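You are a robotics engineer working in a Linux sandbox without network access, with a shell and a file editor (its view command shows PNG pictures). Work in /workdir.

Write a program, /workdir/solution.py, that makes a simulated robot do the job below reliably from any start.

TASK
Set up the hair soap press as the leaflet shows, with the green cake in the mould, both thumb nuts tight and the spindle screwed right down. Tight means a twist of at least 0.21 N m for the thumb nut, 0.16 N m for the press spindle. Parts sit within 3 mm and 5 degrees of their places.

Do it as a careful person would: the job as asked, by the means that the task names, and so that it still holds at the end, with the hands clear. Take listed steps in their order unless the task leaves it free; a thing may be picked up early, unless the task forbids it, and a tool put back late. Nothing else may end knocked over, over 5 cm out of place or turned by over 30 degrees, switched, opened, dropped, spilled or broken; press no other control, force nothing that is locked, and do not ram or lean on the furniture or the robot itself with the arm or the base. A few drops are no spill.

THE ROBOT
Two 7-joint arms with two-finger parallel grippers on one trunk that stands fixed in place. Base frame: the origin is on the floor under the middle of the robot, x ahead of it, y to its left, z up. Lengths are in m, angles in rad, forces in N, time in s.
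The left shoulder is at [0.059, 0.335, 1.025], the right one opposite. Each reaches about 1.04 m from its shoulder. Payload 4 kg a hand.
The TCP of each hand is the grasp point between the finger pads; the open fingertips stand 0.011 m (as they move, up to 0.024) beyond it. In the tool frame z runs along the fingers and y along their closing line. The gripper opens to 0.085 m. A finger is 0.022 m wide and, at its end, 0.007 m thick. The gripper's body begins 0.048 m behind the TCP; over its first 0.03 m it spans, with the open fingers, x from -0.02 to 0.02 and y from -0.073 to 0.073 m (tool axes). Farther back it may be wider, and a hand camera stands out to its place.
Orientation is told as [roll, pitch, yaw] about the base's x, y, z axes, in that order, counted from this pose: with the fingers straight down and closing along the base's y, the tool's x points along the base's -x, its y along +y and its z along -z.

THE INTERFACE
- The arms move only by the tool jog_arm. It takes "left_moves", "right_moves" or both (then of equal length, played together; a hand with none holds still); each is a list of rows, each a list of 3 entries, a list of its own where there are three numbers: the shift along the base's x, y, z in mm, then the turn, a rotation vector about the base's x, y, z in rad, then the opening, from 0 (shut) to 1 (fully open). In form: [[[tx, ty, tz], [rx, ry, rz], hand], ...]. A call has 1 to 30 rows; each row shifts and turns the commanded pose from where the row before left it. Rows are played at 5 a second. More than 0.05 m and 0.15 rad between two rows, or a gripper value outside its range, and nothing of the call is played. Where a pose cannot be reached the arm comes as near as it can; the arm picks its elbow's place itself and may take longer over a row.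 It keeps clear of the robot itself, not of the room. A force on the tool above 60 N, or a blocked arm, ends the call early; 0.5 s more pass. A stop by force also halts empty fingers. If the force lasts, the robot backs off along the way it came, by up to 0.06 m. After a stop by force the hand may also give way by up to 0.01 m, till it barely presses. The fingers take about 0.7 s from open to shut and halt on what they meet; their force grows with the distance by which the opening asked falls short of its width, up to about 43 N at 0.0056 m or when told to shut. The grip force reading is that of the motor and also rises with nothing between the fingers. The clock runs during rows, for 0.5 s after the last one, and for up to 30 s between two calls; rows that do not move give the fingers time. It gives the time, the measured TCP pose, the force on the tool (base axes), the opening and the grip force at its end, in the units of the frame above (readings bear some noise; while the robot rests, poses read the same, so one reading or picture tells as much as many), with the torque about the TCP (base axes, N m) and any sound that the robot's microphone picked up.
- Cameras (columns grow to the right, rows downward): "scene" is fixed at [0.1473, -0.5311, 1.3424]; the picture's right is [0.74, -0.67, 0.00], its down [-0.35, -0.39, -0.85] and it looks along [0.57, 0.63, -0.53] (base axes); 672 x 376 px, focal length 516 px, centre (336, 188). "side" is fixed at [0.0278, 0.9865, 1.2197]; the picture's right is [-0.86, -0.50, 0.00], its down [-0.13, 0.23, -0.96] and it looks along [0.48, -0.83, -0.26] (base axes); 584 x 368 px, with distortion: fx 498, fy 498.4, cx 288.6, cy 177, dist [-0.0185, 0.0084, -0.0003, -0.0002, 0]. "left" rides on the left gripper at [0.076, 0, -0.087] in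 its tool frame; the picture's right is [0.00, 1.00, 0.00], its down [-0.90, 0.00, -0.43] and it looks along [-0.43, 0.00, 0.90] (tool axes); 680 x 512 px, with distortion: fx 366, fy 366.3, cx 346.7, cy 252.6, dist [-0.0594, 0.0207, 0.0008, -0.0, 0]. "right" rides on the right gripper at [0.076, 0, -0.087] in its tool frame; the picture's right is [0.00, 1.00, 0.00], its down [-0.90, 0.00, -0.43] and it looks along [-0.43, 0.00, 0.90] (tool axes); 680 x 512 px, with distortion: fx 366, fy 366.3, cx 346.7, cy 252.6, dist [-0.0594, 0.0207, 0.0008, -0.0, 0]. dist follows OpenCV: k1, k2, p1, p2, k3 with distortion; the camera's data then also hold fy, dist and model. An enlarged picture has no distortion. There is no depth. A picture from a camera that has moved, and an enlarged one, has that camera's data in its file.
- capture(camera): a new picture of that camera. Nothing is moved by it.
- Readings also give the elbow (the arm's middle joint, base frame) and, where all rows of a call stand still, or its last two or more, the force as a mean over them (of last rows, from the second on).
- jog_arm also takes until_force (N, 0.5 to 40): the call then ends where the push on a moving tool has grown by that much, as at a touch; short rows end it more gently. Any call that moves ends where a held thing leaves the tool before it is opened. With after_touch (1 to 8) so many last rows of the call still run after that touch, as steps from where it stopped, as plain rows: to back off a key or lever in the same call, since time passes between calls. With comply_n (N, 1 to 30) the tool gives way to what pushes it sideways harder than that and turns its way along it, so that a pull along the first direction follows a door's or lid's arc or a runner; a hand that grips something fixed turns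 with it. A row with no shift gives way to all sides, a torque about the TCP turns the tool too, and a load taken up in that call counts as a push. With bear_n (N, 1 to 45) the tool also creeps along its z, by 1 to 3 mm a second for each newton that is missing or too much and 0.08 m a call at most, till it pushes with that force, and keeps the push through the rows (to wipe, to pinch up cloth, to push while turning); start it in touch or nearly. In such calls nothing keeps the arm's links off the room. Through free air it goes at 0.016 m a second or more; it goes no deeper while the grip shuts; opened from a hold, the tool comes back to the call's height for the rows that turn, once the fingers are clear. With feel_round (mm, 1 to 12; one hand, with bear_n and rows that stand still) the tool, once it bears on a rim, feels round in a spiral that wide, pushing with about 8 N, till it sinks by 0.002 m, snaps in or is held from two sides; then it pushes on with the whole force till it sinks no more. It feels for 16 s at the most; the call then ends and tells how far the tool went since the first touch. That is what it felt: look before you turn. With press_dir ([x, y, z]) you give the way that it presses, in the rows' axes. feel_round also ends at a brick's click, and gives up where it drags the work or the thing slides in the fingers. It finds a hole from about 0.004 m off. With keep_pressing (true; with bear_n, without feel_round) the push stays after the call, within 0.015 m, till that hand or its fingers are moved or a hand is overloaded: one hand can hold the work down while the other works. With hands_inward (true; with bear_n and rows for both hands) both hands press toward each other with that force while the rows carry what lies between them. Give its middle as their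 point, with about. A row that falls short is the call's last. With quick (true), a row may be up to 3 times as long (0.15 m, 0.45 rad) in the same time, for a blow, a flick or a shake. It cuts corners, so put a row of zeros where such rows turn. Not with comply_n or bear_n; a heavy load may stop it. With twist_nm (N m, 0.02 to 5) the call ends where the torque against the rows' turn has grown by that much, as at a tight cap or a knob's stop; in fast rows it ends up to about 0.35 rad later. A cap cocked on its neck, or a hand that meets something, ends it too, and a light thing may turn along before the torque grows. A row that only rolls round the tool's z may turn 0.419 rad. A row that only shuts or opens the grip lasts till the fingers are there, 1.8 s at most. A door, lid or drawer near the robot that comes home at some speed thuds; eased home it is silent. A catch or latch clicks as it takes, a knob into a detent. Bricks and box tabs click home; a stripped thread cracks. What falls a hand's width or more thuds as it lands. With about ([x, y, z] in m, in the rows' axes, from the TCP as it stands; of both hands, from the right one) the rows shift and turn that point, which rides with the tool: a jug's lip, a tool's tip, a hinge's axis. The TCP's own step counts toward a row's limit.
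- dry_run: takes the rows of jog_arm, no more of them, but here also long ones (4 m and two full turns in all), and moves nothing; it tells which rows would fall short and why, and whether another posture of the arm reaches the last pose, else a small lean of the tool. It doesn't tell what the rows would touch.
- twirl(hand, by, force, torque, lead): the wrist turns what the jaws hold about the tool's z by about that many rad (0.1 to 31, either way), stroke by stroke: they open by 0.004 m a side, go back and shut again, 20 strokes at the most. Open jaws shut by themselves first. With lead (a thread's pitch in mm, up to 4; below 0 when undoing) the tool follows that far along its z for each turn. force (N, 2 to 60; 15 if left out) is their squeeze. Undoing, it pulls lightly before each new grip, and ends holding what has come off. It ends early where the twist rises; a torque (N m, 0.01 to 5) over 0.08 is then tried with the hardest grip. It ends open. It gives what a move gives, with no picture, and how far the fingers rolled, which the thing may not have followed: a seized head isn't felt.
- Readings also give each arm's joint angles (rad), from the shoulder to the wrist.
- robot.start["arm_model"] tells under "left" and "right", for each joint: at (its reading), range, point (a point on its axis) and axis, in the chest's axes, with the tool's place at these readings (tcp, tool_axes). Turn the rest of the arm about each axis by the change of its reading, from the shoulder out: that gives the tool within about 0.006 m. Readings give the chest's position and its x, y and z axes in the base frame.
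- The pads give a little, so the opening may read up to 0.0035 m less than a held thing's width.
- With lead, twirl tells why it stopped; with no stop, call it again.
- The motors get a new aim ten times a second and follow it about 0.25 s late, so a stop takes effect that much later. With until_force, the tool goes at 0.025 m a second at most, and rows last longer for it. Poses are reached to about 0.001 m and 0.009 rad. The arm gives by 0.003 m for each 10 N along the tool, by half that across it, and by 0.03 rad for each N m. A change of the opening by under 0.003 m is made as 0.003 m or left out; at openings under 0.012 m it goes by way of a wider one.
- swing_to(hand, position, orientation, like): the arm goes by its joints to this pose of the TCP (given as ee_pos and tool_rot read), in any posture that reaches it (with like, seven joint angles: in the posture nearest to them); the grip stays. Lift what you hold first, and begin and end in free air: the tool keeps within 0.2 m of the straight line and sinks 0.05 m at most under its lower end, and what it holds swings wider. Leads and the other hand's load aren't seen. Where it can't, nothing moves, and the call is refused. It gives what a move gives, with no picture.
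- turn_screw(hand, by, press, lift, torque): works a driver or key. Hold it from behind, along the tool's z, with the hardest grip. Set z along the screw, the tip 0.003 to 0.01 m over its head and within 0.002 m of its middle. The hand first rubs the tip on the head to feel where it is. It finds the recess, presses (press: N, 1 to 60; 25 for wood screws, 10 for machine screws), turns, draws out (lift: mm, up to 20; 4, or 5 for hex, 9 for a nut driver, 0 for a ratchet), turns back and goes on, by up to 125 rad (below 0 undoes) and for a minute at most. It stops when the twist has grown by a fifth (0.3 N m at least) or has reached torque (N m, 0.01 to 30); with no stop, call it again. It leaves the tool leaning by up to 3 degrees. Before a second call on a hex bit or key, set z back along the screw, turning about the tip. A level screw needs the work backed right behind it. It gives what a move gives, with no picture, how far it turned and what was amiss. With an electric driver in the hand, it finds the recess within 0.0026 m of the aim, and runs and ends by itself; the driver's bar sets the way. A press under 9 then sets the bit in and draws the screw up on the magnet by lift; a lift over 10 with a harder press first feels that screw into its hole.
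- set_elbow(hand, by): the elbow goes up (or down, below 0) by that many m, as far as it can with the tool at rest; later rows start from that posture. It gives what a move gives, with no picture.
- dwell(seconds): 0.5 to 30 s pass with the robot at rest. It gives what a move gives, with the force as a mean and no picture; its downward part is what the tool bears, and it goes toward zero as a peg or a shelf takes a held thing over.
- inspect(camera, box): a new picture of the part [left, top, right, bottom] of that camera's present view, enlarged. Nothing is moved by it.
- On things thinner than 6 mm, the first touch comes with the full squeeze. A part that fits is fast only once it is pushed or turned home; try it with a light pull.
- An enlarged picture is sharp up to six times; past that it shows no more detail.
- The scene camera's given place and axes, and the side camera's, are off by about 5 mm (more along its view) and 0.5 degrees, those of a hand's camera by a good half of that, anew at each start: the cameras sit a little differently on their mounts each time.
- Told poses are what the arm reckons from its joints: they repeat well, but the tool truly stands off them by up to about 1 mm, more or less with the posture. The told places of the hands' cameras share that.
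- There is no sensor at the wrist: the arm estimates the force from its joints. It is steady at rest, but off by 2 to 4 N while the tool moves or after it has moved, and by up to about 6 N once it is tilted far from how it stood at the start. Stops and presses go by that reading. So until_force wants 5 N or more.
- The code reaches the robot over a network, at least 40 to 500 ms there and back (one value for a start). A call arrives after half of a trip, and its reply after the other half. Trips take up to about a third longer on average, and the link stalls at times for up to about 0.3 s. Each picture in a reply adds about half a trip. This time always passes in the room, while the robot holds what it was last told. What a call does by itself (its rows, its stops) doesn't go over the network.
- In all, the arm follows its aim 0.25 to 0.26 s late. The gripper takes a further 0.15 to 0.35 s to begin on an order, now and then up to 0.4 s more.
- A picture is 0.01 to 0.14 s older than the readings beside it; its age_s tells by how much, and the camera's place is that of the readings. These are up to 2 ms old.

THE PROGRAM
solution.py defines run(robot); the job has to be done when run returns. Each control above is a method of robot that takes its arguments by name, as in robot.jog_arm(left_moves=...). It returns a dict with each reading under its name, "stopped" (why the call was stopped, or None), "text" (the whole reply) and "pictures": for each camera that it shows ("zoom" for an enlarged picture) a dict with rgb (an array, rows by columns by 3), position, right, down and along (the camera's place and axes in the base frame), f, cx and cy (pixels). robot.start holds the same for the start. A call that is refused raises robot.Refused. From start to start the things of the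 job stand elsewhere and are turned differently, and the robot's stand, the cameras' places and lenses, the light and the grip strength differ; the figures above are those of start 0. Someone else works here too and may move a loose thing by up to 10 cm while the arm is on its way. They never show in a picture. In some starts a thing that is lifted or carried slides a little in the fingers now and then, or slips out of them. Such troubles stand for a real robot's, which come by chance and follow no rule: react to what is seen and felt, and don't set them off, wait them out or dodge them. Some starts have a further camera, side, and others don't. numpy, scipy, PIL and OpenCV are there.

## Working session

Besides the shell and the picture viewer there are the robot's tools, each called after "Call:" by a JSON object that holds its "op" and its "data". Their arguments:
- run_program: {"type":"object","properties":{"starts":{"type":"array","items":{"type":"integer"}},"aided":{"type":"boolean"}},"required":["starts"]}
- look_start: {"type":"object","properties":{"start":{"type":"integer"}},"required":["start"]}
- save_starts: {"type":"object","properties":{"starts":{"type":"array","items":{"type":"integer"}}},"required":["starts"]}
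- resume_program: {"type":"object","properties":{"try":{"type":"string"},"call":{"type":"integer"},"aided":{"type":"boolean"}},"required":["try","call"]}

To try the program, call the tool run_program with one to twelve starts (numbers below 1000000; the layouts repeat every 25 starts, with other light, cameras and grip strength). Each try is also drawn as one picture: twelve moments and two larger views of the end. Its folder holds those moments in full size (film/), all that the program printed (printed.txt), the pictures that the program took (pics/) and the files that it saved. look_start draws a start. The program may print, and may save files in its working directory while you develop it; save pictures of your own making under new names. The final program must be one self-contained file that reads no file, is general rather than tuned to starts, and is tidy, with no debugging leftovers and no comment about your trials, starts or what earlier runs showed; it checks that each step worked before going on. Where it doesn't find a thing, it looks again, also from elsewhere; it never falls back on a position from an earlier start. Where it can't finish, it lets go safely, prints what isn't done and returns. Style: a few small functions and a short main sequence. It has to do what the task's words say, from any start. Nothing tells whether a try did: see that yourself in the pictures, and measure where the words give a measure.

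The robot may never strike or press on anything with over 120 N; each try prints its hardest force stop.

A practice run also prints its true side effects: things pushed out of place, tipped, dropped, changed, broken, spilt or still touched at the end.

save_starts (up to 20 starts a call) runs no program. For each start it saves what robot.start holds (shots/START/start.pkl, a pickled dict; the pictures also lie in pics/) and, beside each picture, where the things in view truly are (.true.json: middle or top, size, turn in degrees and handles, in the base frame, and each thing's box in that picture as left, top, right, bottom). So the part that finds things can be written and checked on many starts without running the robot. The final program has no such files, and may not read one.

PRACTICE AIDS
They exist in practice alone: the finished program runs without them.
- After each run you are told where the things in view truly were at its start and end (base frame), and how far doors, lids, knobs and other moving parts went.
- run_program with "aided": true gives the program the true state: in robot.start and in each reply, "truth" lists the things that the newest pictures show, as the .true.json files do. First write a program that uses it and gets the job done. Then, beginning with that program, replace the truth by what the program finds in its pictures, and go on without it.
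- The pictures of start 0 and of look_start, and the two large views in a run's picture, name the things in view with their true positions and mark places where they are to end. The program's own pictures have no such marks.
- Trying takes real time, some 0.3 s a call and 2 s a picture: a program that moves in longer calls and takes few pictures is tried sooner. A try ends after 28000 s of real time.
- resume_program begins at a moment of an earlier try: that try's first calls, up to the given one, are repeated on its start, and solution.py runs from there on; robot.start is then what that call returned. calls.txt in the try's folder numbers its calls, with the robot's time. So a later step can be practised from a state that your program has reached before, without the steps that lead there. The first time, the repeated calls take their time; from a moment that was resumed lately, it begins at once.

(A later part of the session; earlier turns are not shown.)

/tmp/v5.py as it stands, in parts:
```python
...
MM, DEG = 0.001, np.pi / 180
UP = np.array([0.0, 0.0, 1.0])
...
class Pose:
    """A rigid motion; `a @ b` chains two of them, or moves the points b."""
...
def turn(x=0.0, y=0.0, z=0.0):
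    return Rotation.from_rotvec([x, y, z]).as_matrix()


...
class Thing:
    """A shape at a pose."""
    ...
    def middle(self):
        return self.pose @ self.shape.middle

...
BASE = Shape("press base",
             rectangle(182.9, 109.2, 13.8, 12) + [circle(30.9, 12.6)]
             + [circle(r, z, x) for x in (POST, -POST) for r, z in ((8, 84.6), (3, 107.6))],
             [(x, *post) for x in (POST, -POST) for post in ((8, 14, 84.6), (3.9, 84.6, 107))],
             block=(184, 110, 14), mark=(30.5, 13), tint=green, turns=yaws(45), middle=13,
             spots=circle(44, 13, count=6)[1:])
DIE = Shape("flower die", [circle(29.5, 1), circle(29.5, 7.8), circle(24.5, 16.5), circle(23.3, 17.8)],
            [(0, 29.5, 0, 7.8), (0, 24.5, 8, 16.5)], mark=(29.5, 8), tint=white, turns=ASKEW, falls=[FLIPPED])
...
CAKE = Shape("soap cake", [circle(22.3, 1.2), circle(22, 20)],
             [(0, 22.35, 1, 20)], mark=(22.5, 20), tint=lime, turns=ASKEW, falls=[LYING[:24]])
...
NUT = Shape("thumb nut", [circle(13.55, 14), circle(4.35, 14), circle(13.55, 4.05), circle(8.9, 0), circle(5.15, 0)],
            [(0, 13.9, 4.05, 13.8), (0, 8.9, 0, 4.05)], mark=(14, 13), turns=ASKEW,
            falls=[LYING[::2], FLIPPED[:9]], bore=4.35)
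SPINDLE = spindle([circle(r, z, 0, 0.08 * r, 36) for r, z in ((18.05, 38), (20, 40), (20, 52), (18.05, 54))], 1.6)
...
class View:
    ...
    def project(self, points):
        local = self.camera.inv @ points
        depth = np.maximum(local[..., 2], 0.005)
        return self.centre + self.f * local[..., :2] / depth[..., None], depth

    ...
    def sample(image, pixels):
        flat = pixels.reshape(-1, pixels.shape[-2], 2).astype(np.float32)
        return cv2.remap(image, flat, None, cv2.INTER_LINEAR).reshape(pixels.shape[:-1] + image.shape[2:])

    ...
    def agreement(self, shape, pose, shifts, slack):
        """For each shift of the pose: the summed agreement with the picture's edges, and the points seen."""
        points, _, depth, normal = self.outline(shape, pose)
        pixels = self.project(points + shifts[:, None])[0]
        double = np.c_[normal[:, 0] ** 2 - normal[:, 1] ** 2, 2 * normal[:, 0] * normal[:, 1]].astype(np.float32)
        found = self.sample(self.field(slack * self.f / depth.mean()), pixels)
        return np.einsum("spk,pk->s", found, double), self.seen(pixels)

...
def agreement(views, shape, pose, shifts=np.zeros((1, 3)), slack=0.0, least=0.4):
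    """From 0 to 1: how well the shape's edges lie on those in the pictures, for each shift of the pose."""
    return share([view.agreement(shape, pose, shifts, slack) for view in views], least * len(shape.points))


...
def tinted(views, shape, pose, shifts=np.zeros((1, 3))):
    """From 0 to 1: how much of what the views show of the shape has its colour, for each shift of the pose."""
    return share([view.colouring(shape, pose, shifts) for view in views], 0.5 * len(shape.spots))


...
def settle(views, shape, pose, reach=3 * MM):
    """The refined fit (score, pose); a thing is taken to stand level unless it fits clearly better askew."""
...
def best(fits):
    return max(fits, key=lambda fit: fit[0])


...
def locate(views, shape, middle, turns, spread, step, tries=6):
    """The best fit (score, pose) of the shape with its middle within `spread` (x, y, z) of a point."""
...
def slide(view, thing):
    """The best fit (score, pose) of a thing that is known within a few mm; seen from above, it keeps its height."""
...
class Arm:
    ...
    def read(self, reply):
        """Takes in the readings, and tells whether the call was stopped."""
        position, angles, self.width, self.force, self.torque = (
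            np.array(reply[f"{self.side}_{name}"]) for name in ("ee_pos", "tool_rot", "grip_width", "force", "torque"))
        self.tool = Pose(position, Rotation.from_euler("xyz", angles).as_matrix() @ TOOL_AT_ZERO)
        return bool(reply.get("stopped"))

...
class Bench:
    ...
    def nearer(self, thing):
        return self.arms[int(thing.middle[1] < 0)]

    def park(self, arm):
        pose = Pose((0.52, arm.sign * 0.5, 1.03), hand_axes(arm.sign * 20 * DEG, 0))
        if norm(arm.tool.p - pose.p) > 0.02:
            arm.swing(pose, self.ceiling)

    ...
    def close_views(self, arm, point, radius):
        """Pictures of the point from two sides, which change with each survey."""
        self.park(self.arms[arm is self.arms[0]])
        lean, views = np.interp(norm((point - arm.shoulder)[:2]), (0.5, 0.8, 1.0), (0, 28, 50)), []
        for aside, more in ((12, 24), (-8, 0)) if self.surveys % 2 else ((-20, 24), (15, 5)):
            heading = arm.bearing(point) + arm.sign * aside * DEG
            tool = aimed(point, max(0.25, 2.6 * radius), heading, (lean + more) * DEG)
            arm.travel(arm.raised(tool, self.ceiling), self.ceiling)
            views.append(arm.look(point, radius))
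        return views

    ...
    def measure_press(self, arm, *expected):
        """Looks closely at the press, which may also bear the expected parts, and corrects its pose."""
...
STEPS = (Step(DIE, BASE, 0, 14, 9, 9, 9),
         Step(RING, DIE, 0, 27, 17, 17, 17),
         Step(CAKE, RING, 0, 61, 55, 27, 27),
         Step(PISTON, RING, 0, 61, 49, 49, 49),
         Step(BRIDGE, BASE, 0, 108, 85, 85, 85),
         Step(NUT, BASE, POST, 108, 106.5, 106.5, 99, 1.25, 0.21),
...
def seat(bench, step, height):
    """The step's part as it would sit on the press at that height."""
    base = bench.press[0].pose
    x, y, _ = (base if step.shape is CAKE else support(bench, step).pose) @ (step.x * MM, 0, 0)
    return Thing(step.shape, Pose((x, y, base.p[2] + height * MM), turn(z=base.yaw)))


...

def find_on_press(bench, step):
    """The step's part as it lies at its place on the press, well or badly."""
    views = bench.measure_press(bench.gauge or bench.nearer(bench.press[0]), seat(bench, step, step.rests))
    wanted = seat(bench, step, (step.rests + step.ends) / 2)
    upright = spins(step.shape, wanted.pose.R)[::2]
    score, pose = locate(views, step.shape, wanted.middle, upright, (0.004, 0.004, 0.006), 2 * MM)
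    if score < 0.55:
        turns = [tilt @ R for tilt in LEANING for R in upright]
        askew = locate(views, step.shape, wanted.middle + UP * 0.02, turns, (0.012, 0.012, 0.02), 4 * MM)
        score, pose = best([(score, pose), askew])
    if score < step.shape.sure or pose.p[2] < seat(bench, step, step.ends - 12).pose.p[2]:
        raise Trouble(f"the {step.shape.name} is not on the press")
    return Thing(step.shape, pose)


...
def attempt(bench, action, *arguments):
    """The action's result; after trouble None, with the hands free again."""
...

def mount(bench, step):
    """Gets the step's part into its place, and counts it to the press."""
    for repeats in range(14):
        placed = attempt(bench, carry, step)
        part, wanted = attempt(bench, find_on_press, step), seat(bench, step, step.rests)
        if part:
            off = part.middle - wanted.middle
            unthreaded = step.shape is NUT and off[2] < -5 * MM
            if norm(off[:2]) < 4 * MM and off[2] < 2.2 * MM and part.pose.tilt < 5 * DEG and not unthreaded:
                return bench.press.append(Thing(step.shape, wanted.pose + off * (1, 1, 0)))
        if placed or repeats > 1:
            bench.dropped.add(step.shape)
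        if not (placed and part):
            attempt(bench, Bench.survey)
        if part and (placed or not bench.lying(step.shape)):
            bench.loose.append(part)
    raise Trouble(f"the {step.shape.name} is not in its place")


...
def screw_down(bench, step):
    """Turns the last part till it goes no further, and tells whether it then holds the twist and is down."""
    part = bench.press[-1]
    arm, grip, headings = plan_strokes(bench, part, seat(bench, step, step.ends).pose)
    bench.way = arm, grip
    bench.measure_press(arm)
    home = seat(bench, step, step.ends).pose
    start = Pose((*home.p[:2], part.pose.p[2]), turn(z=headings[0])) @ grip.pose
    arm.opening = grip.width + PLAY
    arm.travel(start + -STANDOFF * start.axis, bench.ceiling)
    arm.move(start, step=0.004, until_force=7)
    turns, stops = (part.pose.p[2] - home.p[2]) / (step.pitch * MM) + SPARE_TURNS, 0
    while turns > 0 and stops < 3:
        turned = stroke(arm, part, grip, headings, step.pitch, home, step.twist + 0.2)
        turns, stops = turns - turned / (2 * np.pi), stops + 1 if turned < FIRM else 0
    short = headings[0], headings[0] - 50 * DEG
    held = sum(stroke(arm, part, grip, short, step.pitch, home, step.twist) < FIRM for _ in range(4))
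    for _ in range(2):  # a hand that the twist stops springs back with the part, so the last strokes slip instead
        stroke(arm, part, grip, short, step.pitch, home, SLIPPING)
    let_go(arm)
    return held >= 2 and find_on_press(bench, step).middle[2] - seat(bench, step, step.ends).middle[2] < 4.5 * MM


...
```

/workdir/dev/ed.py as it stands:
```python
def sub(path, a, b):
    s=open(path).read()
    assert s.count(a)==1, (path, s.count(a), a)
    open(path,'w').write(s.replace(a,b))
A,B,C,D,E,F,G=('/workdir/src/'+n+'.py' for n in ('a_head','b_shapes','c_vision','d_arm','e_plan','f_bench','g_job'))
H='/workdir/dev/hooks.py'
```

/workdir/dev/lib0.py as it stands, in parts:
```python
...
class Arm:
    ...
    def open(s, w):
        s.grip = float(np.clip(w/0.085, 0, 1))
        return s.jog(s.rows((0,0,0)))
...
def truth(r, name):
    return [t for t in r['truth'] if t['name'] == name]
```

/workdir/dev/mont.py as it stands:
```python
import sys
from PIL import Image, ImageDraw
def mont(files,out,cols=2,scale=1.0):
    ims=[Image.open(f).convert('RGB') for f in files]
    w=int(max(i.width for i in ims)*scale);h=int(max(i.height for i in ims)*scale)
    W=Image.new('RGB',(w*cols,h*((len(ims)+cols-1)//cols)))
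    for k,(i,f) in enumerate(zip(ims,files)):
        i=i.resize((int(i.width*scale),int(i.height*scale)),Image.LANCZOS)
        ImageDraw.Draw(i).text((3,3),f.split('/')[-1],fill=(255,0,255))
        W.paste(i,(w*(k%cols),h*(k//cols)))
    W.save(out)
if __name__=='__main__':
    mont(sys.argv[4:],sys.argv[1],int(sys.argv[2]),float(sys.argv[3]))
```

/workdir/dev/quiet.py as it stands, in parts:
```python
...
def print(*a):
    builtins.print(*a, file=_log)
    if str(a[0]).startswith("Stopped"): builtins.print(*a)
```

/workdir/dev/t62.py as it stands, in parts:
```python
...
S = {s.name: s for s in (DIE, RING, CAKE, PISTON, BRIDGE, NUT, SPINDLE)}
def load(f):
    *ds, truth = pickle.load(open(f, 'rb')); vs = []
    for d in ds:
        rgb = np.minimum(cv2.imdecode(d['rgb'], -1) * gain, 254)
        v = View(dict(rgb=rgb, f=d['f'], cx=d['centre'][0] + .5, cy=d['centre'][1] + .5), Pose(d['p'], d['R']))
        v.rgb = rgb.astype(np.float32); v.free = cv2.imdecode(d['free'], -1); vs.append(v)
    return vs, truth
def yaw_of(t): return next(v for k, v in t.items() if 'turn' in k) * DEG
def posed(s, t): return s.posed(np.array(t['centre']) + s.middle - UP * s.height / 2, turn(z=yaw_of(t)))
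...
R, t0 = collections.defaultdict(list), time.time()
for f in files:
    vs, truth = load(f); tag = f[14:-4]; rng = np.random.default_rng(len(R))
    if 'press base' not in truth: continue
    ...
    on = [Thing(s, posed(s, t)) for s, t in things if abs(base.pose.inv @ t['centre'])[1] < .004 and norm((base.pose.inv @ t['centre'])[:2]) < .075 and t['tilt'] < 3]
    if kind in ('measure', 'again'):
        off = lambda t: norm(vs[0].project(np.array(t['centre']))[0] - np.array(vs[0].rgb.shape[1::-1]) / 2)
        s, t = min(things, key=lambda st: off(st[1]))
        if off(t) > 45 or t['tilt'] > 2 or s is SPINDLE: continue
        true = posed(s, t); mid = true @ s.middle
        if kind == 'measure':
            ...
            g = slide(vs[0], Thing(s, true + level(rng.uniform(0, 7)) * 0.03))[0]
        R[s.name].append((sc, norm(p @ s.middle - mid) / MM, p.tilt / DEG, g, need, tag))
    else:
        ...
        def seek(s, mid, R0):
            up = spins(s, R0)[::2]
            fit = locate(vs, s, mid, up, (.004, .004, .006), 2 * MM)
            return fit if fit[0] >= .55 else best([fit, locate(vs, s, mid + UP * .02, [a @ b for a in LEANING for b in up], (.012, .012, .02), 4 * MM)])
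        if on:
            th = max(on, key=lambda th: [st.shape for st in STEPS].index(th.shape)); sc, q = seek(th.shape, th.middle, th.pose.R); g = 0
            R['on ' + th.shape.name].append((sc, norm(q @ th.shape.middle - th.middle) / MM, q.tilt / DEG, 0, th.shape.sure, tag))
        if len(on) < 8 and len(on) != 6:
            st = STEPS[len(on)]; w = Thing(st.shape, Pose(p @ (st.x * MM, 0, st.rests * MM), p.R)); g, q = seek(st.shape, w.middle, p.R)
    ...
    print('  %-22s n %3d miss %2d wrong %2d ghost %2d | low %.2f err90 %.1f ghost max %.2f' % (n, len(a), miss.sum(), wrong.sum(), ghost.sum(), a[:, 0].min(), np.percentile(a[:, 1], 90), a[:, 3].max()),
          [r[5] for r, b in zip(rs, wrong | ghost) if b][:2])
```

```bash
cd /workdir; python3 - <<'EOF'
import pickle, glob
f = sorted(glob.glob('runs/049*/k*_measure.pkl'))[0]
t = pickle.load(open(f,'rb'))[-1]; print(t['press base'], t['press bridge'])
EOF
```

```text
[{'name': 'press base', 'centre': [0.745, -0.081, 0.808], 'size': [0.184, 0.11, 0.108], 'yaw': 111.0, 'tilt': 0, 'foot_top_z': [0.754, 0.862]}] [{'name': 'press bridge', 'centre': [0.563, -0.112, 0.761], 'size': [0.172, 0.032, 0.014], 'yaw': -89.0, 'tilt': 0, 'foot_top_z': [0.754, 0.768]}]
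```

```bash
cd /workdir; sed -i "s/^def yaw_of.*/def yaw_of(t): return t['yaw'] * DEG/" dev/t62.py
export OMP_NUM_THREADS=1 OPENBLAS_NUM_THREADS=1
( for g in 1 1.4; do timeout 280 python3 dev/t62.py dev/final_v4.py $g measure 170; done > /tmp/a1.txt 2>&1 & ); for g in 1 1.4; do timeout 280 python3 dev/t62.py /tmp/v5.py $g measure 170; done > /tmp/b1.txt 2>&1; sleep 5; cat /tmp/a1.txt /tmp/b1.txt
```

```text
['dev/final_v4.py', '1', 'measure', '170'] 156 s
  flower die             n  19 miss  0 wrong  1 ghost  0 | low 0.53 err90 1.4 ghost max 0.10 ['044_start4/k001_measure']
  mould ring             n  15 miss  0 wrong  0 ghost  0 | low 0.69 err90 1.9 ghost max 0.31 []
  press bridge           n  17 miss  0 wrong  0 ghost  0 | low 0.87 err90 1.8 ghost max 0.47 []
  press piston           n   9 miss  0 wrong  0 ghost  0 | low 0.65 err90 1.8 ghost max 0.06 []
  soap cake              n  13 miss  0 wrong  0 ghost  0 | low 0.66 err90 1.7 ghost max 0.10 []
  thumb nut              n  43 miss  0 wrong  1 ghost  0 | low 0.70 err90 2.1 ghost max 0.23 ['044_start4/k063_measure']
['dev/final_v4.py', '1.4', 'measure', '170'] 172 s
  flower die             n  19 miss 12 wrong  1 ghost  0 | low 0.27 err90 6.5 ghost max 0.12 ['030_start3/k016_measure']
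  mould ring             n  15 miss  0 wrong  2 ghost  0 | low 0.51 err90 3.5 ghost max 0.26 ['044_start56/k012_measure', '032_start4/k018_measure']
  press bridge           n  17 miss  0 wrong  0 ghost  0 | low 0.81 err90 2.0 ghost max 0.47 []
  press piston           n   9 miss  0 wrong  0 ghost  0 | low 0.52 err90 1.8 ghost max 0.06 []
  soap cake              n  13 miss  1 wrong  0 ghost  0 | low 0.35 err90 1.6 ghost max 0.14 []
  thumb nut              n  43 miss  0 wrong  2 ghost  0 | low 0.71 err90 2.3 ghost max 0.24 ['044_start4/k063_measure', '049_start56/k058_measure']
['/tmp/v5.py', '1', 'measure', '170'] 169 s
  flower die             n  19 miss  0 wrong  1 ghost  0 | low 0.53 err90 1.4 ghost max 0.11 ['044_start4/k001_measure']
  mould ring             n  15 miss  0 wrong  0 ghost  0 | low 0.69 err90 1.9 ghost max 0.31 []
  press bridge           n  17 miss  0 wrong  0 ghost  0 | low 0.87 err90 1.8 ghost max 0.48 []
  press piston           n   9 miss  0 wrong  0 ghost  0 | low 0.65 err90 1.8 ghost max 0.06 []
  soap cake              n  13 miss  0 wrong  0 ghost  0 | low 0.66 err90 1.7 ghost max 0.10 []
  thumb nut              n  43 miss  0 wrong  1 ghost  0 | low 0.70 err90 2.1 ghost max 0.23 ['044_start4/k063_measure']
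['/tmp/v5.py', '1.4', 'measure', '170'] 187 s
  flower die             n  19 miss  0 wrong  1 ghost  0 | low 0.53 err90 2.2 ghost max 0.16 ['040_start4/k011_measure']
  mould ring             n  15 miss  0 wrong  0 ghost  0 | low 0.63 err90 2.1 ghost max 0.29 []
  press bridge           n  17 miss  0 wrong  0 ghost  0 | low 0.82 err90 1.9 ghost max 0.52 []
  press piston           n   9 miss  0 wrong  0 ghost  0 | low 0.52 err90 1.8 ghost max 0.10 []
  soap cake              n  13 miss  1 wrong  0 ghost  0 | low 0.35 err90 1.6 ghost max 0.14 []
  thumb nut              n  43 miss  0 wrong  2 ghost  0 | low 0.71 err90 2.3 ghost max 0.24 ['044_start4/k063_measure', '049_start56/k058_measure']
```

```bash
cd /workdir; sed -i 's/zip(rs, wrong | ghost) if b\]\[:2\]/zip(rs, wrong | ghost | miss) if b][:2]/; s/\[r\[5\] for r, b in/[(r[5], round(r[0], 2), round(r[1], 1), round(r[2])) for r, b in/' dev/t62.py
export OMP_NUM_THREADS=1 OPENBLAS_NUM_THREADS=1
( for g in 1 1.4; do timeout 60 python3 dev/t62.py dev/final_v4.py $g again 250;  timeout 220 python3 dev/t62.py dev/final_v4.py $g press 70; done > /tmp/a1.txt 2>&1 & ); for g in 1 1.4; do timeout 60 python3 dev/t62.py /tmp/v5.py $g again 250; timeout 220 python3 dev/t62.py /tmp/v5.py $g press 70; done > /tmp/b1.txt 2>&1; sleep 5; cat /tmp/a1.txt /tmp/b1.txt | sed 's/np.float[0-9]*//g' | cut -c1-190
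```

```text
['dev/final_v4.py', '1', 'again', '250'] 17 s
  flower die             n  32 miss  0 wrong  0 ghost  0 | low 0.58 err90 1.3 ghost max 0.08 []
  mould ring             n  27 miss  0 wrong  0 ghost  0 | low 0.56 err90 1.4 ghost max 0.05 []
  press bridge           n  26 miss  0 wrong  0 ghost  0 | low 0.87 err90 1.2 ghost max 0.31 []
  press piston           n  12 miss  0 wrong  0 ghost  0 | low 0.58 err90 1.2 ghost max 0.08 []
  soap cake              n  19 miss  0 wrong  0 ghost  0 | low 0.60 err90 1.3 ghost max 0.07 []
  thumb nut              n  55 miss  0 wrong  0 ghost  0 | low 0.50 err90 1.5 ghost max 0.16 []
['dev/final_v4.py', '1', 'press', '70'] 121 s
  absent flower die      n   4 miss  0 wrong  0 ghost  0 | low 1.00 err90 0.0 ghost max 0.19 []
  absent mould ring      n   4 miss  0 wrong  0 ghost  0 | low 1.00 err90 0.0 ghost max 0.00 []
  absent press bridge    n   7 miss  0 wrong  0 ghost  2 | low 1.00 err90 0.0 ghost max 0.71 [('054_start47/k082_press', 1, 0, 0), ('054_start47/k111_press', 1, 0, 0)]
  absent press piston    n   3 miss  0 wrong  0 ghost  0 | low 1.00 err90 0.0 ghost max 0.23 []
  absent press spindle   n  17 miss  0 wrong  0 ghost  0 | low 1.00 err90 0.0 ghost max 0.09 []
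  absent soap cake       n   1 miss  0 wrong  0 ghost  0 | low 1.00 err90 0.0 ghost max 0.26 []
  absent thumb nut       n   8 miss  0 wrong  0 ghost  0 | low 1.00 err90 0.0 ghost max 0.27 []
  base                   n  70 miss  2 wrong  0 ghost  0 | low 0.15 err90 2.5 ghost max 0.00 [('054_start47/k082_press', (0.15), (0.5), 0), ('054_start47/k111_press', (0.22), (0.8), 0)]
  on flower die          n   4 miss  0 wrong  0 ghost  0 | low 0.74 err90 1.3 ghost max 0.00 []
  on mould ring          n   1 miss  0 wrong  0 ghost  0 | low 0.88 err90 1.6 ghost max 0.00 []
  on press bridge        n   8 miss  0 wrong  0 ghost  0 | low 0.77 err90 1.8 ghost max 0.00 []
  on press piston        n   7 miss  3 wrong  0 ghost  0 | low 0.14 err90 13.8 ghost max 0.00 [('052_start14/k026_press', (0.19), (6.0), 20), ('054_start47/k082_press', (0.14), (25.5), 24)]
  on press spindle       n  16 miss  0 wrong  0 ghost  0 | low 0.50 err90 1.5 ghost max 0.00 []
  on soap cake           n   3 miss  0 wrong  1 ghost  0 | low 0.74 err90 4.3 ghost max 0.00 [('040_start31/k036_press', (0.74), (4.9), 0)]
  on thumb nut           n  27 miss  0 wrong  0 ghost  0 | low 0.67 err90 2.1 ghost max 0.00 []
['dev/final_v4.py', '1.4', 'again', '250'] 23 s
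  flower die             n  32 miss  0 wrong  0 ghost  0 | low 0.37 err90 1.3 ghost max 0.09 []
  mould ring             n  27 miss  0 wrong  0 ghost  0 | low 0.55 err90 1.4 ghost max 0.07 []
  press bridge           n  26 miss  0 wrong  0 ghost  0 | low 0.76 err90 1.2 ghost max 0.30 []
  press piston           n  12 miss  0 wrong  0 ghost  0 | low 0.63 err90 1.3 ghost max 0.10 []
  soap cake              n  19 miss  0 wrong  0 ghost  0 | low 0.67 err90 1.3 ghost max 0.05 []
  thumb nut              n  55 miss  0 wrong  0 ghost  0 | low 0.54 err90 1.5 ghost max 0.18 []
['dev/final_v4.py', '1.4', 'press', '70'] 217 s
  absent flower die      n   4 miss  0 wrong  0 ghost  1 | low 1.00 err90 0.0 ghost max 0.47 [('049_start5/k002_press', 1, 0, 0)]
  absent mould ring      n   4 miss  0 wrong  0 ghost  0 | low 1.00 err90 0.0 ghost max 0.38 []
  absent press bridge    n   7 miss  0 wrong  0 ghost  2 | low 1.00 err90 0.0 ghost max 0.72 [('054_start47/k082_press', 1, 0, 0), ('054_start47/k111_press', 1, 0, 0)]
  absent press piston    n   3 miss  0 wrong  0 ghost  0 | low 1.00 err90 0.0 ghost max 0.23 []
  absent press spindle   n  17 miss  0 wrong  0 ghost  0 | low 1.00 err90 0.0 ghost max 0.09 []
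  absent soap cake       n   1 miss  0 wrong  0 ghost  0 | low 1.00 err90 0.0 ghost max 0.27 []
  absent thumb nut       n   8 miss  0 wrong  0 ghost  0 | low 1.00 err90 0.0 ghost max 0.27 []
  base                   n  70 miss  2 wrong  0 ghost  0 | low 0.15 err90 2.4 ghost max 0.00 [('054_start47/k082_press', (0.15), (0.7), 0), ('054_start47/k111_press', (0.23), (0.8), 0)]
  on flower die          n   4 miss  0 wrong  4 ghost  0 | low 0.43 err90 9.5 ghost max 0.00 [('030_start0/k013_press', (0.43), (9.4), 12), ('030_start3/k007_press', (0.46), (9.6), 9)]
  on mould ring          n   1 miss  0 wrong  0 ghost  0 | low 0.76 err90 1.9 ghost max 0.00 []
  on press bridge        n   8 miss  0 wrong  0 ghost  0 | low 0.69 err90 1.7 ghost max 0.00 []
  on press piston        n   7 miss  3 wrong  1 ghost  0 | low 0.14 err90 6.2 ghost max 0.00 [('052_start14/k026_press', (0.18), (5.6), 0), ('054_start47/k082_press', (0.14), (6.0), 21)]
  on press spindle       n  16 miss  0 wrong  0 ghost  0 | low 0.52 err90 1.5 ghost max 0.00 []
  on soap cake           n   3 miss  0 wrong  1 ghost  0 | low 0.53 err90 4.3 ghost max 0.00 [('040_start31/k036_press', (0.62), (4.8), 0)]
  on thumb nut           n  27 miss  0 wrong  0 ghost  0 | low 0.65 err90 1.9 ghost max 0.00 []
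['/tmp/v5.py', '1', 'again', '250'] 20 s
  flower die             n  32 miss  0 wrong  0 ghost  0 | low 0.58 err90 1.3 ghost max 0.08 []
  mould ring             n  27 miss  0 wrong  0 ghost  0 | low 0.56 err90 1.4 ghost max 0.05 []
  press bridge           n  26 miss  0 wrong  0 ghost  0 | low 0.87 err90 1.2 ghost max 0.31 []
  press piston           n  12 miss  0 wrong  0 ghost  0 | low 0.58 err90 1.2 ghost max 0.08 []
  soap cake              n  19 miss  0 wrong  0 ghost  0 | low 0.60 err90 1.3 ghost max 0.07 []
  thumb nut              n  55 miss  0 wrong  0 ghost  0 | low 0.50 err90 1.5 ghost max 0.16 []
['/tmp/v5.py', '1', 'press', '70'] 128 s
  absent flower die      n   4 miss  0 wrong  0 ghost  0 | low 1.00 err90 0.0 ghost max 0.19 []
  absent mould ring      n   4 miss  0 wrong  0 ghost  0 | low 1.00 err90 0.0 ghost max 0.00 []
  absent press bridge    n   7 miss  0 wrong  0 ghost  2 | low 1.00 err90 0.0 ghost max 0.71 [('054_start47/k082_press', 1, 0, 0), ('054_start47/k111_press', 1, 0, 0)]
  absent press piston    n   3 miss  0 wrong  0 ghost  0 | low 1.00 err90 0.0 ghost max 0.23 []
  absent press spindle   n  17 miss  0 wrong  0 ghost  0 | low 1.00 err90 0.0 ghost max 0.11 []
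  absent soap cake       n   1 miss  0 wrong  0 ghost  0 | low 1.00 err90 0.0 ghost max 0.26 []
  absent thumb nut       n   8 miss  0 wrong  0 ghost  0 | low 1.00 err90 0.0 ghost max 0.27 []
  base                   n  70 miss  2 wrong  0 ghost  0 | low 0.15 err90 2.5 ghost max 0.00 [('054_start47/k082_press', (0.15), (0.5), 0), ('054_start47/k111_press', (0.22), (0.8), 0)]
  on flower die          n   4 miss  0 wrong  0 ghost  0 | low 0.74 err90 1.4 ghost max 0.00 []
  on mould ring          n   1 miss  0 wrong  0 ghost  0 | low 0.88 err90 1.6 ghost max 0.00 []
  on press bridge        n   8 miss  0 wrong  0 ghost  0 | low 0.77 err90 1.8 ghost max 0.00 []
  on press piston        n   7 miss  3 wrong  0 ghost  0 | low 0.14 err90 13.8 ghost max 0.00 [('052_start14/k026_press', (0.19), (6.0), 20), ('054_start47/k082_press', (0.14), (25.5), 24)]
  on press spindle       n  16 miss  0 wrong  0 ghost  0 | low 0.50 err90 1.5 ghost max 0.00 []
  on soap cake           n   3 miss  0 wrong  1 ghost  0 | low 0.74 err90 4.3 ghost max 0.00 [('040_start31/k036_press', (0.74), (4.9), 0)]
  on thumb nut           n  27 miss  0 wrong  0 ghost  0 | low 0.67 err90 2.1 ghost max 0.00 []
['/tmp/v5.py', '1.4', 'again', '250'] 35 s
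  flower die             n  32 miss  0 wrong  0 ghost  0 | low 0.60 err90 1.3 ghost max 0.10 []
  mould ring             n  27 miss  0 wrong  0 ghost  0 | low 0.55 err90 1.4 ghost max 0.07 []
  press bridge           n  26 miss  0 wrong  0 ghost  1 | low 0.80 err90 1.2 ghost max 0.52 [('044_start28/k042_again', (0.87), (0.9), 0)]
  press piston           n  12 miss  0 wrong  0 ghost  0 | low 0.63 err90 1.3 ghost max 0.10 []
  soap cake              n  19 miss  0 wrong  0 ghost  0 | low 0.67 err90 1.3 ghost max 0.05 []
  thumb nut              n  55 miss  0 wrong  0 ghost  0 | low 0.54 err90 1.5 ghost max 0.19 []
['/tmp/v5.py', '1.4', 'press', '70'] 217 s
  absent flower die      n   4 miss  0 wrong  0 ghost  1 | low 1.00 err90 0.0 ghost max 0.47 [('049_start5/k002_press', 1, 0, 0)]
  absent mould ring      n   4 miss  0 wrong  0 ghost  0 | low 1.00 err90 0.0 ghost max 0.00 []
  absent press bridge    n   7 miss  0 wrong  0 ghost  2 | low 1.00 err90 0.0 ghost max 0.73 [('054_start47/k082_press', 1, 0, 0), ('054_start47/k111_press', 1, 0, 0)]
  absent press piston    n   3 miss  0 wrong  0 ghost  0 | low 1.00 err90 0.0 ghost max 0.23 []
  absent press spindle   n  17 miss  0 wrong  0 ghost  0 | low 1.00 err90 0.0 ghost max 0.11 []
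  absent soap cake       n   1 miss  0 wrong  0 ghost  0 | low 1.00 err90 0.0 ghost max 0.28 []
  absent thumb nut       n   8 miss  0 wrong  0 ghost  0 | low 1.00 err90 0.0 ghost max 0.30 []
  base                   n  70 miss  1 wrong  0 ghost  0 | low 0.20 err90 2.4 ghost max 0.00 [('054_start47/k082_press', (0.2), (0.7), 0)]
  on flower die          n   4 miss  0 wrong  1 ghost  0 | low 0.61 err90 5.0 ghost max 0.00 [('030_start0/k013_press', (0.61), (6.5), 0)]
  on mould ring          n   1 miss  0 wrong  0 ghost  0 | low 0.78 err90 1.8 ghost max 0.00 []
  on press bridge        n   8 miss  0 wrong  0 ghost  0 | low 0.72 err90 1.6 ghost max 0.00 []
  on press piston        n   7 miss  3 wrong  1 ghost  0 | low 0.15 err90 6.0 ghost max 0.00 [('052_start14/k026_press', (0.18), (5.6), 0), ('054_start47/k082_press', (0.15), (3.6), 3)]
  on press spindle       n  16 miss  0 wrong  0 ghost  0 | low 0.52 err90 1.6 ghost max 0.00 []
  on soap cake           n   3 miss  0 wrong  1 ghost  0 | low 0.53 err90 4.3 ghost max 0.00 [('040_start31/k036_press', (0.62), (4.8), 0)]
  on thumb nut           n  27 miss  0 wrong  0 ghost  0 | low 0.67 err90 1.9 ghost max 0.00 []
```

```bash
cd /workdir; python3 - <<'EOF'
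s = open('dev/t62.py').read()
s = s.replace("    if kind in ('measure', 'again'):\n", "    if kind == 'press' and len(sys.argv) > 5 and str(len(on)) not in sys.argv[5]: continue\n    if kind in ('measure', 'again'):\n")
s = s.replace("        true = posed(s, t); mid", "        if len(sys.argv) > 5 and sys.argv[5] not in s.name: continue\n        true = posed(s, t); mid")
s = s.replace("    vs, truth = load(f); tag", "    if '054_start47' in f or '052_start14' in f: continue\n    truth = pickle.load(open(f, 'rb'))[-1]; tag")
s = s.replace("    if kind in ('measure', 'again'):\n", "    vs = load(f)[0]\n    if kind in ('measure', 'again'):\n")
s = s.replace("        if len(on) < 8 and len(on) != 6:", "        if len(on) < 8 and len(on) != 6 and len(sys.argv) < 6:")
s = s.replace("            fit = locate(vs, s, mid, up, (.004, .004, .006), 2 * MM)\n", "            fit = locate(vs, s, mid, up, (.004, .004, .006), 2 * MM)\n            if len(sys.argv) > 6:\n                f2 = locate(vs, s, mid, up, (.004, .004, 0), 2 * MM)\n                if norm(f2[1].p - fit[1].p) > .002: print('   ', tag, s.name, 'wide %.2f' % fit[0], (fit[1] @ s.middle - mid) / MM, 'level %.2f' % f2[0], (f2[1] @ s.middle - mid) / MM)\n")
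s = s.replace("        R[s.name].append(", "        if sc < need + .1 and len(sys.argv) > 5: print('   ', tag, 'score %.2f edges %.2f tint %.2f' % (sc, agreement(vs, s, p)[0], tinted(vs, s, p)[0]), [v.sample(v.rgb, v.project(true @ s.spots)[0][None])[0].mean(0) for v in vs])\n        R[s.name].append(")
open('dev/t62.py', 'w').write(s)
EOF
export OMP_NUM_THREADS=1 OPENBLAS_NUM_THREADS=1
( timeout 500 python3 dev/t62.py /tmp/v5.py 1.4 measure 600 cake > /tmp/a1.txt 2>&1 & ); timeout 540 python3 dev/t62.py /tmp/v5.py 1.4 press 900 1234 v > /tmp/b1.txt 2>&1; cat /tmp/a1.txt /tmp/b1.txt | sed 's/np.float[0-9]*//g' | cut -c1-200; python3 - <<'EOF'
import numpy as np
from PIL import Image
a = np.array(Image.open('/workdir/runs/060_start83/pics/074_zoom.png').convert('RGB')); print('real cake colour, bright camera', a[20:60, 30:90].reshape(-1, 3).mean(0).round())
EOF
```

```text
    030_start1/k017_measure score 0.32 edges 0.71 tint 0.08 [array([254. , 254. , 232.1], dtype=float32), array([254. , 254. , 208.6], dtype=float32)]
    049_start5/k029_measure score 0.48 edges 0.69 tint 0.50 [array([254. , 254. , 221.9], dtype=float32), array([251.3, 253.3, 174.8], dtype=float32)]
    054_start39/k027_measure score 0.50 edges 0.76 tint 0.42 [array([254. , 254. , 219.2], dtype=float32), array([254. , 254. , 192.4], dtype=float32)]
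    054_start38/k029_measure score 0.49 edges 0.70 tint 0.50 [array([254. , 254. , 230.9], dtype=float32), array([229.2, 240. , 154.2], dtype=float32)]
    032_start5/k027_measure score 0.51 edges 0.73 tint 0.50 [array([254. , 254. , 232.5], dtype=float32), array([249.2, 252.5, 155. ], dtype=float32)]
    044_start56/k022_measure score 0.46 edges 0.71 tint 0.50 [array([254. , 254. , 244.6], dtype=float32), array([245.3, 253.8, 159.5], dtype=float32)]
    044_start28/k020_measure score 0.50 edges 0.72 tint 0.50 [array([254., 254., 254.], dtype=float32), array([242.5, 246.5, 149.8], dtype=float32)]
    054_start40/k031_measure score 0.46 edges 0.71 tint 0.42 [array([254., 254., 203.], dtype=float32), array([254. , 254. , 202.4], dtype=float32)]
    037_start2/k022_measure score 0.49 edges 0.70 tint 0.50 [array([254., 254., 254.], dtype=float32), array([241.2, 249.2, 157.5], dtype=float32)]
    039_start2/k022_measure score 0.49 edges 0.70 tint 0.50 [array([254. , 254. , 248.3], dtype=float32), array([242. , 250. , 159.9], dtype=float32)]
    049_start56/k022_measure score 0.51 edges 0.72 tint 0.50 [array([254. , 254. , 243.7], dtype=float32), array([243.2, 253.2, 156.9], dtype=float32)]
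    054_start44/k030_measure score 0.47 edges 0.78 tint 0.33 [array([254. , 254. , 243.6], dtype=float32), array([251.9, 254. , 195.7], dtype=float32)]
    051_start14/k023_measure score 0.46 edges 0.76 tint 0.33 [array([254. , 254. , 248.1], dtype=float32), array([253.3, 254. , 196. ], dtype=float32)]
['/tmp/v5.py', '1.4', 'measure', '600', 'cake'] 111 s
  soap cake              n  37 miss  1 wrong  0 ghost  0 | low 0.32 err90 1.9 ghost max 0.25 [('030_start1/k017_measure', (0.32), (1.6), 0)]
    030_start0/k013_press flower die wide 0.61 [-1.2  0.1  6.3] level 0.65 [-0.1 -0.1  1.7]
    054_start49/k036_press press piston wide 0.62 [1.  1.1 6.4] level 0.65 [0.4 1.4 1.7]
    039_start2/k013_press flower die wide 0.59 [-0.9  1.7  4. ] level 0.66 [0.5 0.8 1.8]
    054_start49/k009_press flower die wide 0.67 [0.9 0.5 5.1] level 0.69 [ 0.6  0.2 -0.1]
    038_start6/k051_press press piston wide 0.48 [0.5 0.8 1.2] level 0.53 [ 0.9  0.1 -1.3]
    054_start40/k050_press press piston wide 0.67 [ 0.7 -1.  -1.3] level 0.64 [ 0.3 -0.5  2.6]
    054_start44/k038_press soap cake wide 0.74 [ 2.3  1.5 -4.7] level 0.75 [ 1.9 -0.4 -0.6]
    037_start9/k009_press flower die wide 0.66 [-0.3 -1.   7.5] level 0.68 [-0.2 -1.3  1.4]
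    043_start12/k037_press soap cake wide 0.62 [-1.2  1.8  3.6] level 0.62 [-0.5  1.   1.6]
    040_start6/k043_press press piston wide 0.45 [ 0.7  1.9 10.1] level 0.52 [-0.1  1.2 -1.6]
    040_start6/k029_press soap cake wide 0.52 [-0.8 -2.   3.1] level 0.62 [ 1.1 -0.6 -3.4]
    054_start43/k040_press press piston wide 0.63 [-0.8  0.1 -3.5] level 0.59 [-0.2  0.5 -0.5]
    032_start5/k034_press soap cake wide 0.39 [-2.3  2.5  9.1] level 0.40 [ 0.1 -0.4 -1. ]
    049_start56/k029_press soap cake wide 0.58 [ 0.2 -0.3 -2.8] level 0.51 [-1.   0.5  0.5]
    049_start35/k013_press flower die wide 0.68 [-0.9  0.3  4.4] level 0.70 [ 0.5 -0.5  2.1]
    054_start40/k021_press flower die wide 0.61 [-1.4  1.2  2.4] level 0.62 [-0.6  1.5  5.6]
    054_start39/k048_press press piston wide 0.50 [-0.5  0.6 -1.2] level 0.50 [-0.7  0.2  1.3]
    054_start41/k043_press press piston wide 0.58 [0.7 0.2 3.7] level 0.61 [0.7 0.1 1.2]
    054_start43/k027_press soap cake wide 0.69 [ 1.2  0.7 -4. ] level 0.66 [-0.2  1.8  0.8]
    040_start31/k045_press soap cake wide 0.72 [ 1.8 -0.8 -3.1] level 0.68 [ 0.9 -2.5  0.7]
    054_start43/k009_press flower die wide 0.64 [ 0.6 -0.5  5.4] level 0.62 [ 0.5 -1.   1. ]
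    043_start12/k030_press flower die wide 0.45 [1.  1.6 5.1] level 0.44 [4.  4.3 0.8]
    032_start4/k016_press flower die wide 0.59 [1.8 1.2 4.5] level 0.57 [ 1.8 -1.1  2.9]
    043_start12/k027_press flower die wide 0.37 [0.9 1.6 0.3] level 0.36 [ 1.5  1.7 -2.9]
    054_start41/k029_press soap cake wide 0.59 [-0.8 -0.2  1.4] level 0.61 [ 1.7 -0.9 -3.6]
    054_start44/k010_press flower die wide 0.64 [0.4 1.1 7.3] level 0.67 [0.6 1.5 1.1]
    030_start1/k026_press soap cake wide 0.79 [ 1.2 -1.1 -3.9] level 0.71 [-0.3 -0.7 -0.6]
    054_start42/k039_press soap cake wide 0.75 [ 0.4 -2.2 -3.9] level 0.75 [-0.7 -1.  -0.6]
    049_start56/k040_press press piston wide 0.57 [ 1.6 -0.1  0.6] level 0.61 [ 0.6 -0.2 -2.9]
    039_start10/k013_press flower die wide 0.68 [-1.2  0.8  3.7] level 0.70 [0.  0.3 1.4]
    051_start14/k013_press flower die wide 0.65 [-0.9  0.3  4.6] level 0.69 [ 0.6 -0.1  1.5]
    039_start10/k031_press soap cake wide 0.75 [ 1.4  0.4 -3.6] level 0.72 [-0.2 -0.2  0.4]
    049_start35/k010_press flower die wide 0.64 [-0.3  0.4  5.7] level 0.64 [0.4 0.2 0. ]
    054_start44/k021_press flower die wide 0.61 [ 0.8 -0.1  9. ] level 0.62 [ 0.7 -0.2  3.4]
    039_start11/k009_press flower die wide 0.67 [0.3 0.1 0.9] level 0.66 [0.6 0.5 5.4]
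    039_start12/k013_press flower die wide 0.66 [-0.4  1.   3.8] level 0.69 [0.8 0.3 1.7]
    054_start38/k009_press flower die wide 0.64 [ 0.8 -0.1  5.6] level 0.62 [0.1 0.4 2.7]
    054_start46/k009_press flower die wide 0.58 [1.6 0.  9.2] level 0.64 [1.6 0.  2.4]
    049_start5/k045_press press piston wide 0.66 [ 1.5 -0.2  6. ] level 0.65 [0.6 0.1 1.6]
    051_start14/k010_press flower die wide 0.64 [0.6 0.2 6.8] level 0.66 [1.  0.1 1. ]
    054_start40/k010_press flower die wide 0.58 [-1.6  1.7  5.5] level 0.62 [-0.8  2.  -0.6]
    054_start39/k038_press soap cake wide 0.68 [ 0.6 -0.   5.3] level 0.72 [0.2 0.2 0.6]
['/tmp/v5.py', '1.4', 'press', '900', '1234', 'v'] 223 s
  base                   n 237 miss  0 wrong  4 ghost  0 | low 0.41 err90 2.2 ghost max 0.00 [('040_start4/k039_press', (0.57), (3.9), 0), ('032_start4/k016_press', (0.64), (4.0), 0)]
  on flower die          n  75 miss  0 wrong 22 ghost  0 | low 0.43 err90 6.7 ghost max 0.00 [('030_start0/k013_press', (0.61), (6.5), 0), ('039_start2/k013_press', (0.59), (4.4), 0)]
  on mould ring          n  53 miss  0 wrong  0 ghost  0 | low 0.73 err90 2.2 ghost max 0.00 []
  on press bridge        n   4 miss  0 wrong  0 ghost  0 | low 0.76 err90 2.6 ghost max 0.00 []
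  on press piston        n  54 miss  1 wrong  4 ghost  0 | low 0.37 err90 2.8 ghost max 0.00 [('054_start49/k036_press', (0.62), (6.6), 0), ('032_start5/k043_press', (0.37), (2.0), 0)]
  on soap cake           n  51 miss  1 wrong 17 ghost  0 | low 0.42 err90 4.8 ghost max 0.00 [('040_start31/k036_press', (0.62), (4.8), 0), ('054_start44/k038_press', (0.74), (5.4), 0)]
real cake colour, bright camera [249. 254. 173.]
```

```bash
cd /workdir; cat > dev/e_second.py <<'EOF'
from ed import *
sub(F, '''    def park(self, arm):''', '''    def other(self, arm):
        return self.arms[arm is self.arms[0]]

    def park(self, arm):''')
sub(F, '''self.park(self.arms[arm is self.arms[0]])''', '''self.park(self.other(arm))''')
sub(G, '''def find_on_press(bench, step):''', '''def find_on_press(bench, step, arm):''')
sub(G, '''bench.measure_press(bench.gauge or bench.nearer(bench.press[0]), seat(bench, step, step.rests))''', '''bench.measure_press(arm, seat(bench, step, step.rests))''')
sub(G, '''        placed = attempt(bench, carry, step)
        part, wanted = attempt(bench, find_on_press, step), seat(bench, step, step.rests)
        if part:
            off = part.middle - wanted.middle
            unthreaded = step.shape is NUT and off[2] < -5 * MM
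            if norm(off[:2]) < 4 * MM and off[2] < 2.2 * MM and part.pose.tilt < 5 * DEG and not unthreaded:
                return bench.press.append(Thing(step.shape, wanted.pose + off * (1, 1, 0)))
''', '''        placed = attempt(bench, carry, step)
        part = attempt(bench, find_on_press, step, bench.gauge or bench.nearer(bench.press[0]))
        if placed and not sits_well(bench, step, part):
            part = attempt(bench, find_on_press, step, bench.other(bench.gauge)) or part
        if sits_well(bench, step, part):
            wanted = seat(bench, step, step.rests)
            return bench.press.append(Thing(step.shape, wanted.pose + (part.middle - wanted.middle) * (1, 1, 0)))
''')
sub(G, '''def mount(bench, step):''', '''def sits_well(bench, step, part):
    if not part:
        return False
    off = part.middle - seat(bench, step, step.rests).middle
    unthreaded = step.shape is NUT and off[2] < -5 * MM
    return norm(off[:2]) < 4 * MM and off[2] < 2.2 * MM and part.pose.tilt < 5 * DEG and not unthreaded


def mount(bench, step):''')
sub(G, '''    return held >= 2 and find_on_press(bench, step).middle[2] - seat(bench, step, step.ends).middle[2] < 4.5 * MM
''', '''    return held >= 2 and (find_on_press(bench, step, arm).middle - seat(bench, step, step.ends).middle)[2] < 4.5 * MM
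''')
EOF
cd dev; PYTHONPATH=. python3 e_second.py; cd ..; cat src/[a-z]_*.py | grep -v '# dev$' > /tmp/v5.py; awk 'length>120' /tmp/v5.py
cat > dev/t63.py <<'EOF'
"""near and load views: result at a gain against the result as recorded.  usage: SOLUTION GAIN"""
import sys; sys.argv += ['none', '0']
exec(open('/workdir/dev/t62.py').read().split("files = [f for")[0])
R = collections.defaultdict(list); G = gain
for kind in ('near', 'load'):
  for f in sorted(glob.glob('/workdir/runs/0[3-5]*/k*_%s.pkl' % kind)):
    if f.split('/')[3][:3] in ('041', '042', '052', '057', '058', '059') or '054_start47' in f: continue
    gain = 1; (v1,), truth = load(f); gain = G; (v2,), _ = load(f)
    tb = truth['press base'][0]; base = Thing(BASE, Pose((*tb['centre'][:2], 0.754), turn(z=yaw_of(tb))))
    things = [(s, t) for n, s in S.items() for t in truth.get(n, [])]
    on = [Thing(s, posed(s, t)) for s, t in things if abs(base.pose.inv @ t['centre'])[1] < .004 and norm((base.pose.inv @ t['centre'])[:2]) < .075 and t['tilt'] < 3 and t['centre'][2] < .868]
    if len(on) > 7: continue
    st = STEPS[len(on)]
    if kind == 'near':
        th = next((t for t in [base] + on if t.shape is st.on), None)
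        if th is None: continue
        v1.screens = v2.screens = on
        (s1, p1), (s2, p2) = slide(v1, th), slide(v2, th); need = .45; ray = th.middle - v1.camera.p
        c = th.pose.inv @ (base.pose @ (st.x * MM, 0, st.enters * MM))
    else:
        s, t = max(things, key=lambda st: st[1]['centre'][2]); c = s.middle; ray = -UP
        if t['tilt'] > 3 or s is SPINDLE or s is not st.shape: continue
        p0 = locate([v1], s, posed(s, t) @ s.middle, [posed(s, t).R], (.004,) * 3, 2 * MM)[1] + np.array([.0007, -.0005, .001])
        def fit(v):
            sc, p = settle([v], s, p0, 2 * MM); ax = v.camera.R[:, 0]
            p = best([(sc + .05, p), locate([v], s, p0 @ s.middle, [turn(*a * DEG * ax) @ p0.R for a in range(-30, 31, 6)], (.01,) * 3, 2 * MM)])[1] if s in (DIE, CAKE) else p
            return agreement([v], s, p)[0], p
        (s1, p1), (s2, p2) = fit(v1), fit(v2); need = .8 * s.sure
    R[kind, st.shape.name].append((s1, s2, norm(p1 @ c - p2 @ c) / MM, p2.tilt / DEG, need, np.arcsin(-ray[2] / norm(ray)) / DEG))
for k, r in sorted(R.items()):
    a = np.array(r); print('%-5s %-14s n %3d miss %d -> %d | low %.2f -> %.2f | change mm 50/90/max %s tilt>2: %d | least elevation %.0f' % (*k, len(a), (a[:, 0] < a[:, 4]).sum(), (a[:, 1] < a[:, 4]).sum(), a[:, 0].min(), a[:, 1].min(), np.percentile(a[:, 2], [50, 90, 100]), (a[:, 3] > 2).sum(), a[:, 5].min()))
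EOF
export OMP_NUM_THREADS=1 OPENBLAS_NUM_THREADS=1
( timeout 540 python3 dev/t63.py dev/final_v4.py 1.4 > /tmp/a1.txt 2>&1 & ); timeout 540 python3 dev/t63.py /tmp/v5.py 1.4 > /tmp/b1.txt 2>&1; sleep 3; cat /tmp/a1.txt; echo; cat /tmp/b1.txt
```

```text
load  flower die     n  44 miss 0 -> 1 | low 0.47 -> 0.30 | change mm 50/90/max [0.2 0.4 0.6] tilt>2: 2 | least elevation 90
load  mould ring     n  42 miss 0 -> 0 | low 0.53 -> 0.53 | change mm 50/90/max [0.1 0.2 0.4] tilt>2: 1 | least elevation 90
load  press bridge   n  37 miss 0 -> 0 | low 0.66 -> 0.59 | change mm 50/90/max [0.5 0.8 0.9] tilt>2: 0 | least elevation 90
load  press piston   n  50 miss 0 -> 0 | low 0.62 -> 0.65 | change mm 50/90/max [0.1 0.3 0.6] tilt>2: 5 | least elevation 90
load  soap cake      n  38 miss 0 -> 0 | low 0.63 -> 0.67 | change mm 50/90/max [0.  0.1 0.3] tilt>2: 1 | least elevation 90
load  thumb nut      n  86 miss 0 -> 0 | low 0.47 -> 0.50 | change mm 50/90/max [0.  0.1 0.5] tilt>2: 12 | least elevation 90
near  flower die     n  40 miss 0 -> 0 | low 0.63 -> 0.69 | change mm 50/90/max [0.  0.1 0.4] tilt>2: 0 | least elevation 76
near  mould ring     n  40 miss 0 -> 11 | low 0.62 -> 0.40 | change mm 50/90/max [0.  0.1 0.2] tilt>2: 0 | least elevation 78
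near  press bridge   n  36 miss 0 -> 1 | low 0.57 -> 0.42 | change mm 50/90/max [0.3 0.6 1.4] tilt>2: 0 | least elevation 75
near  press piston   n  35 miss 0 -> 0 | low 0.85 -> 0.56 | change mm 50/90/max [0.  0.1 0.2] tilt>2: 0 | least elevation 83
near  press spindle  n   1 miss 0 -> 0 | low 0.47 -> 0.49 | change mm 50/90/max [0. 0. 0.] tilt>2: 0 | least elevation 54
near  soap cake      n  35 miss 0 -> 0 | low 0.86 -> 0.63 | change mm 50/90/max [0.  0.1 0.2] tilt>2: 0 | least elevation 82
near  thumb nut      n  73 miss 1 -> 1 | low 0.00 -> 0.00 | change mm 50/90/max [0.  0.2 0.6] tilt>2: 0 | least elevation 71

load  flower die     n  44 miss 0 -> 0 | low 0.47 -> 0.46 | change mm 50/90/max [0.2 0.4 0.6] tilt>2: 1 | least elevation 90
load  mould ring     n  42 miss 0 -> 0 | low 0.53 -> 0.54 | change mm 50/90/max [0.1 0.2 0.4] tilt>2: 1 | least elevation 90
load  press bridge   n  37 miss 0 -> 0 | low 0.66 -> 0.66 | change mm 50/90/max [0.5 0.8 0.9] tilt>2: 0 | least elevation 90
load  press piston   n  50 miss 0 -> 0 | low 0.62 -> 0.66 | change mm 50/90/max [0.1 0.3 0.6] tilt>2: 5 | least elevation 90
load  soap cake      n  38 miss 0 -> 0 | low 0.63 -> 0.67 | change mm 50/90/max [0.  0.1 0.3] tilt>2: 1 | least elevation 90
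load  thumb nut      n  86 miss 0 -> 0 | low 0.47 -> 0.50 | change mm 50/90/max [0.  0.1 0.5] tilt>2: 12 | least elevation 90
near  flower die     n  40 miss 0 -> 0 | low 0.63 -> 0.69 | change mm 50/90/max [0.  0.1 0.4] tilt>2: 0 | least elevation 76
near  mould ring     n  40 miss 0 -> 0 | low 0.64 -> 0.61 | change mm 50/90/max [0.  0.1 0.2] tilt>2: 0 | least elevation 78
near  press bridge   n  36 miss 0 -> 0 | low 0.57 -> 0.53 | change mm 50/90/max [0.3 0.6 1.4] tilt>2: 0 | least elevation 75
near  press piston   n  35 miss 0 -> 0 | low 0.85 -> 0.62 | change mm 50/90/max [0.  0.1 0.2] tilt>2: 0 | least elevation 83
near  press spindle  n   1 miss 0 -> 0 | low 0.47 -> 0.49 | change mm 50/90/max [0. 0. 0.] tilt>2: 0 | least elevation 54
near  soap cake      n  35 miss 0 -> 0 | low 0.86 -> 0.65 | change mm 50/90/max [0.  0.1 0.2] tilt>2: 0 | least elevation 82
near  thumb nut      n  73 miss 1 -> 1 | low 0.00 -> 0.00 | change mm 50/90/max [0.  0.2 0.6] tilt>2: 0 | least elevation 71
```

```bash
cd /workdir; P=runs/060_start77/pics; L=$(ls $P | grep zoom.png | sed -n '35,74p'); python3 dev/mont.py /tmp/m1.png 8 0.23 $(for f in $L; do echo $P/$f; done)
```

```text
(no output)
```

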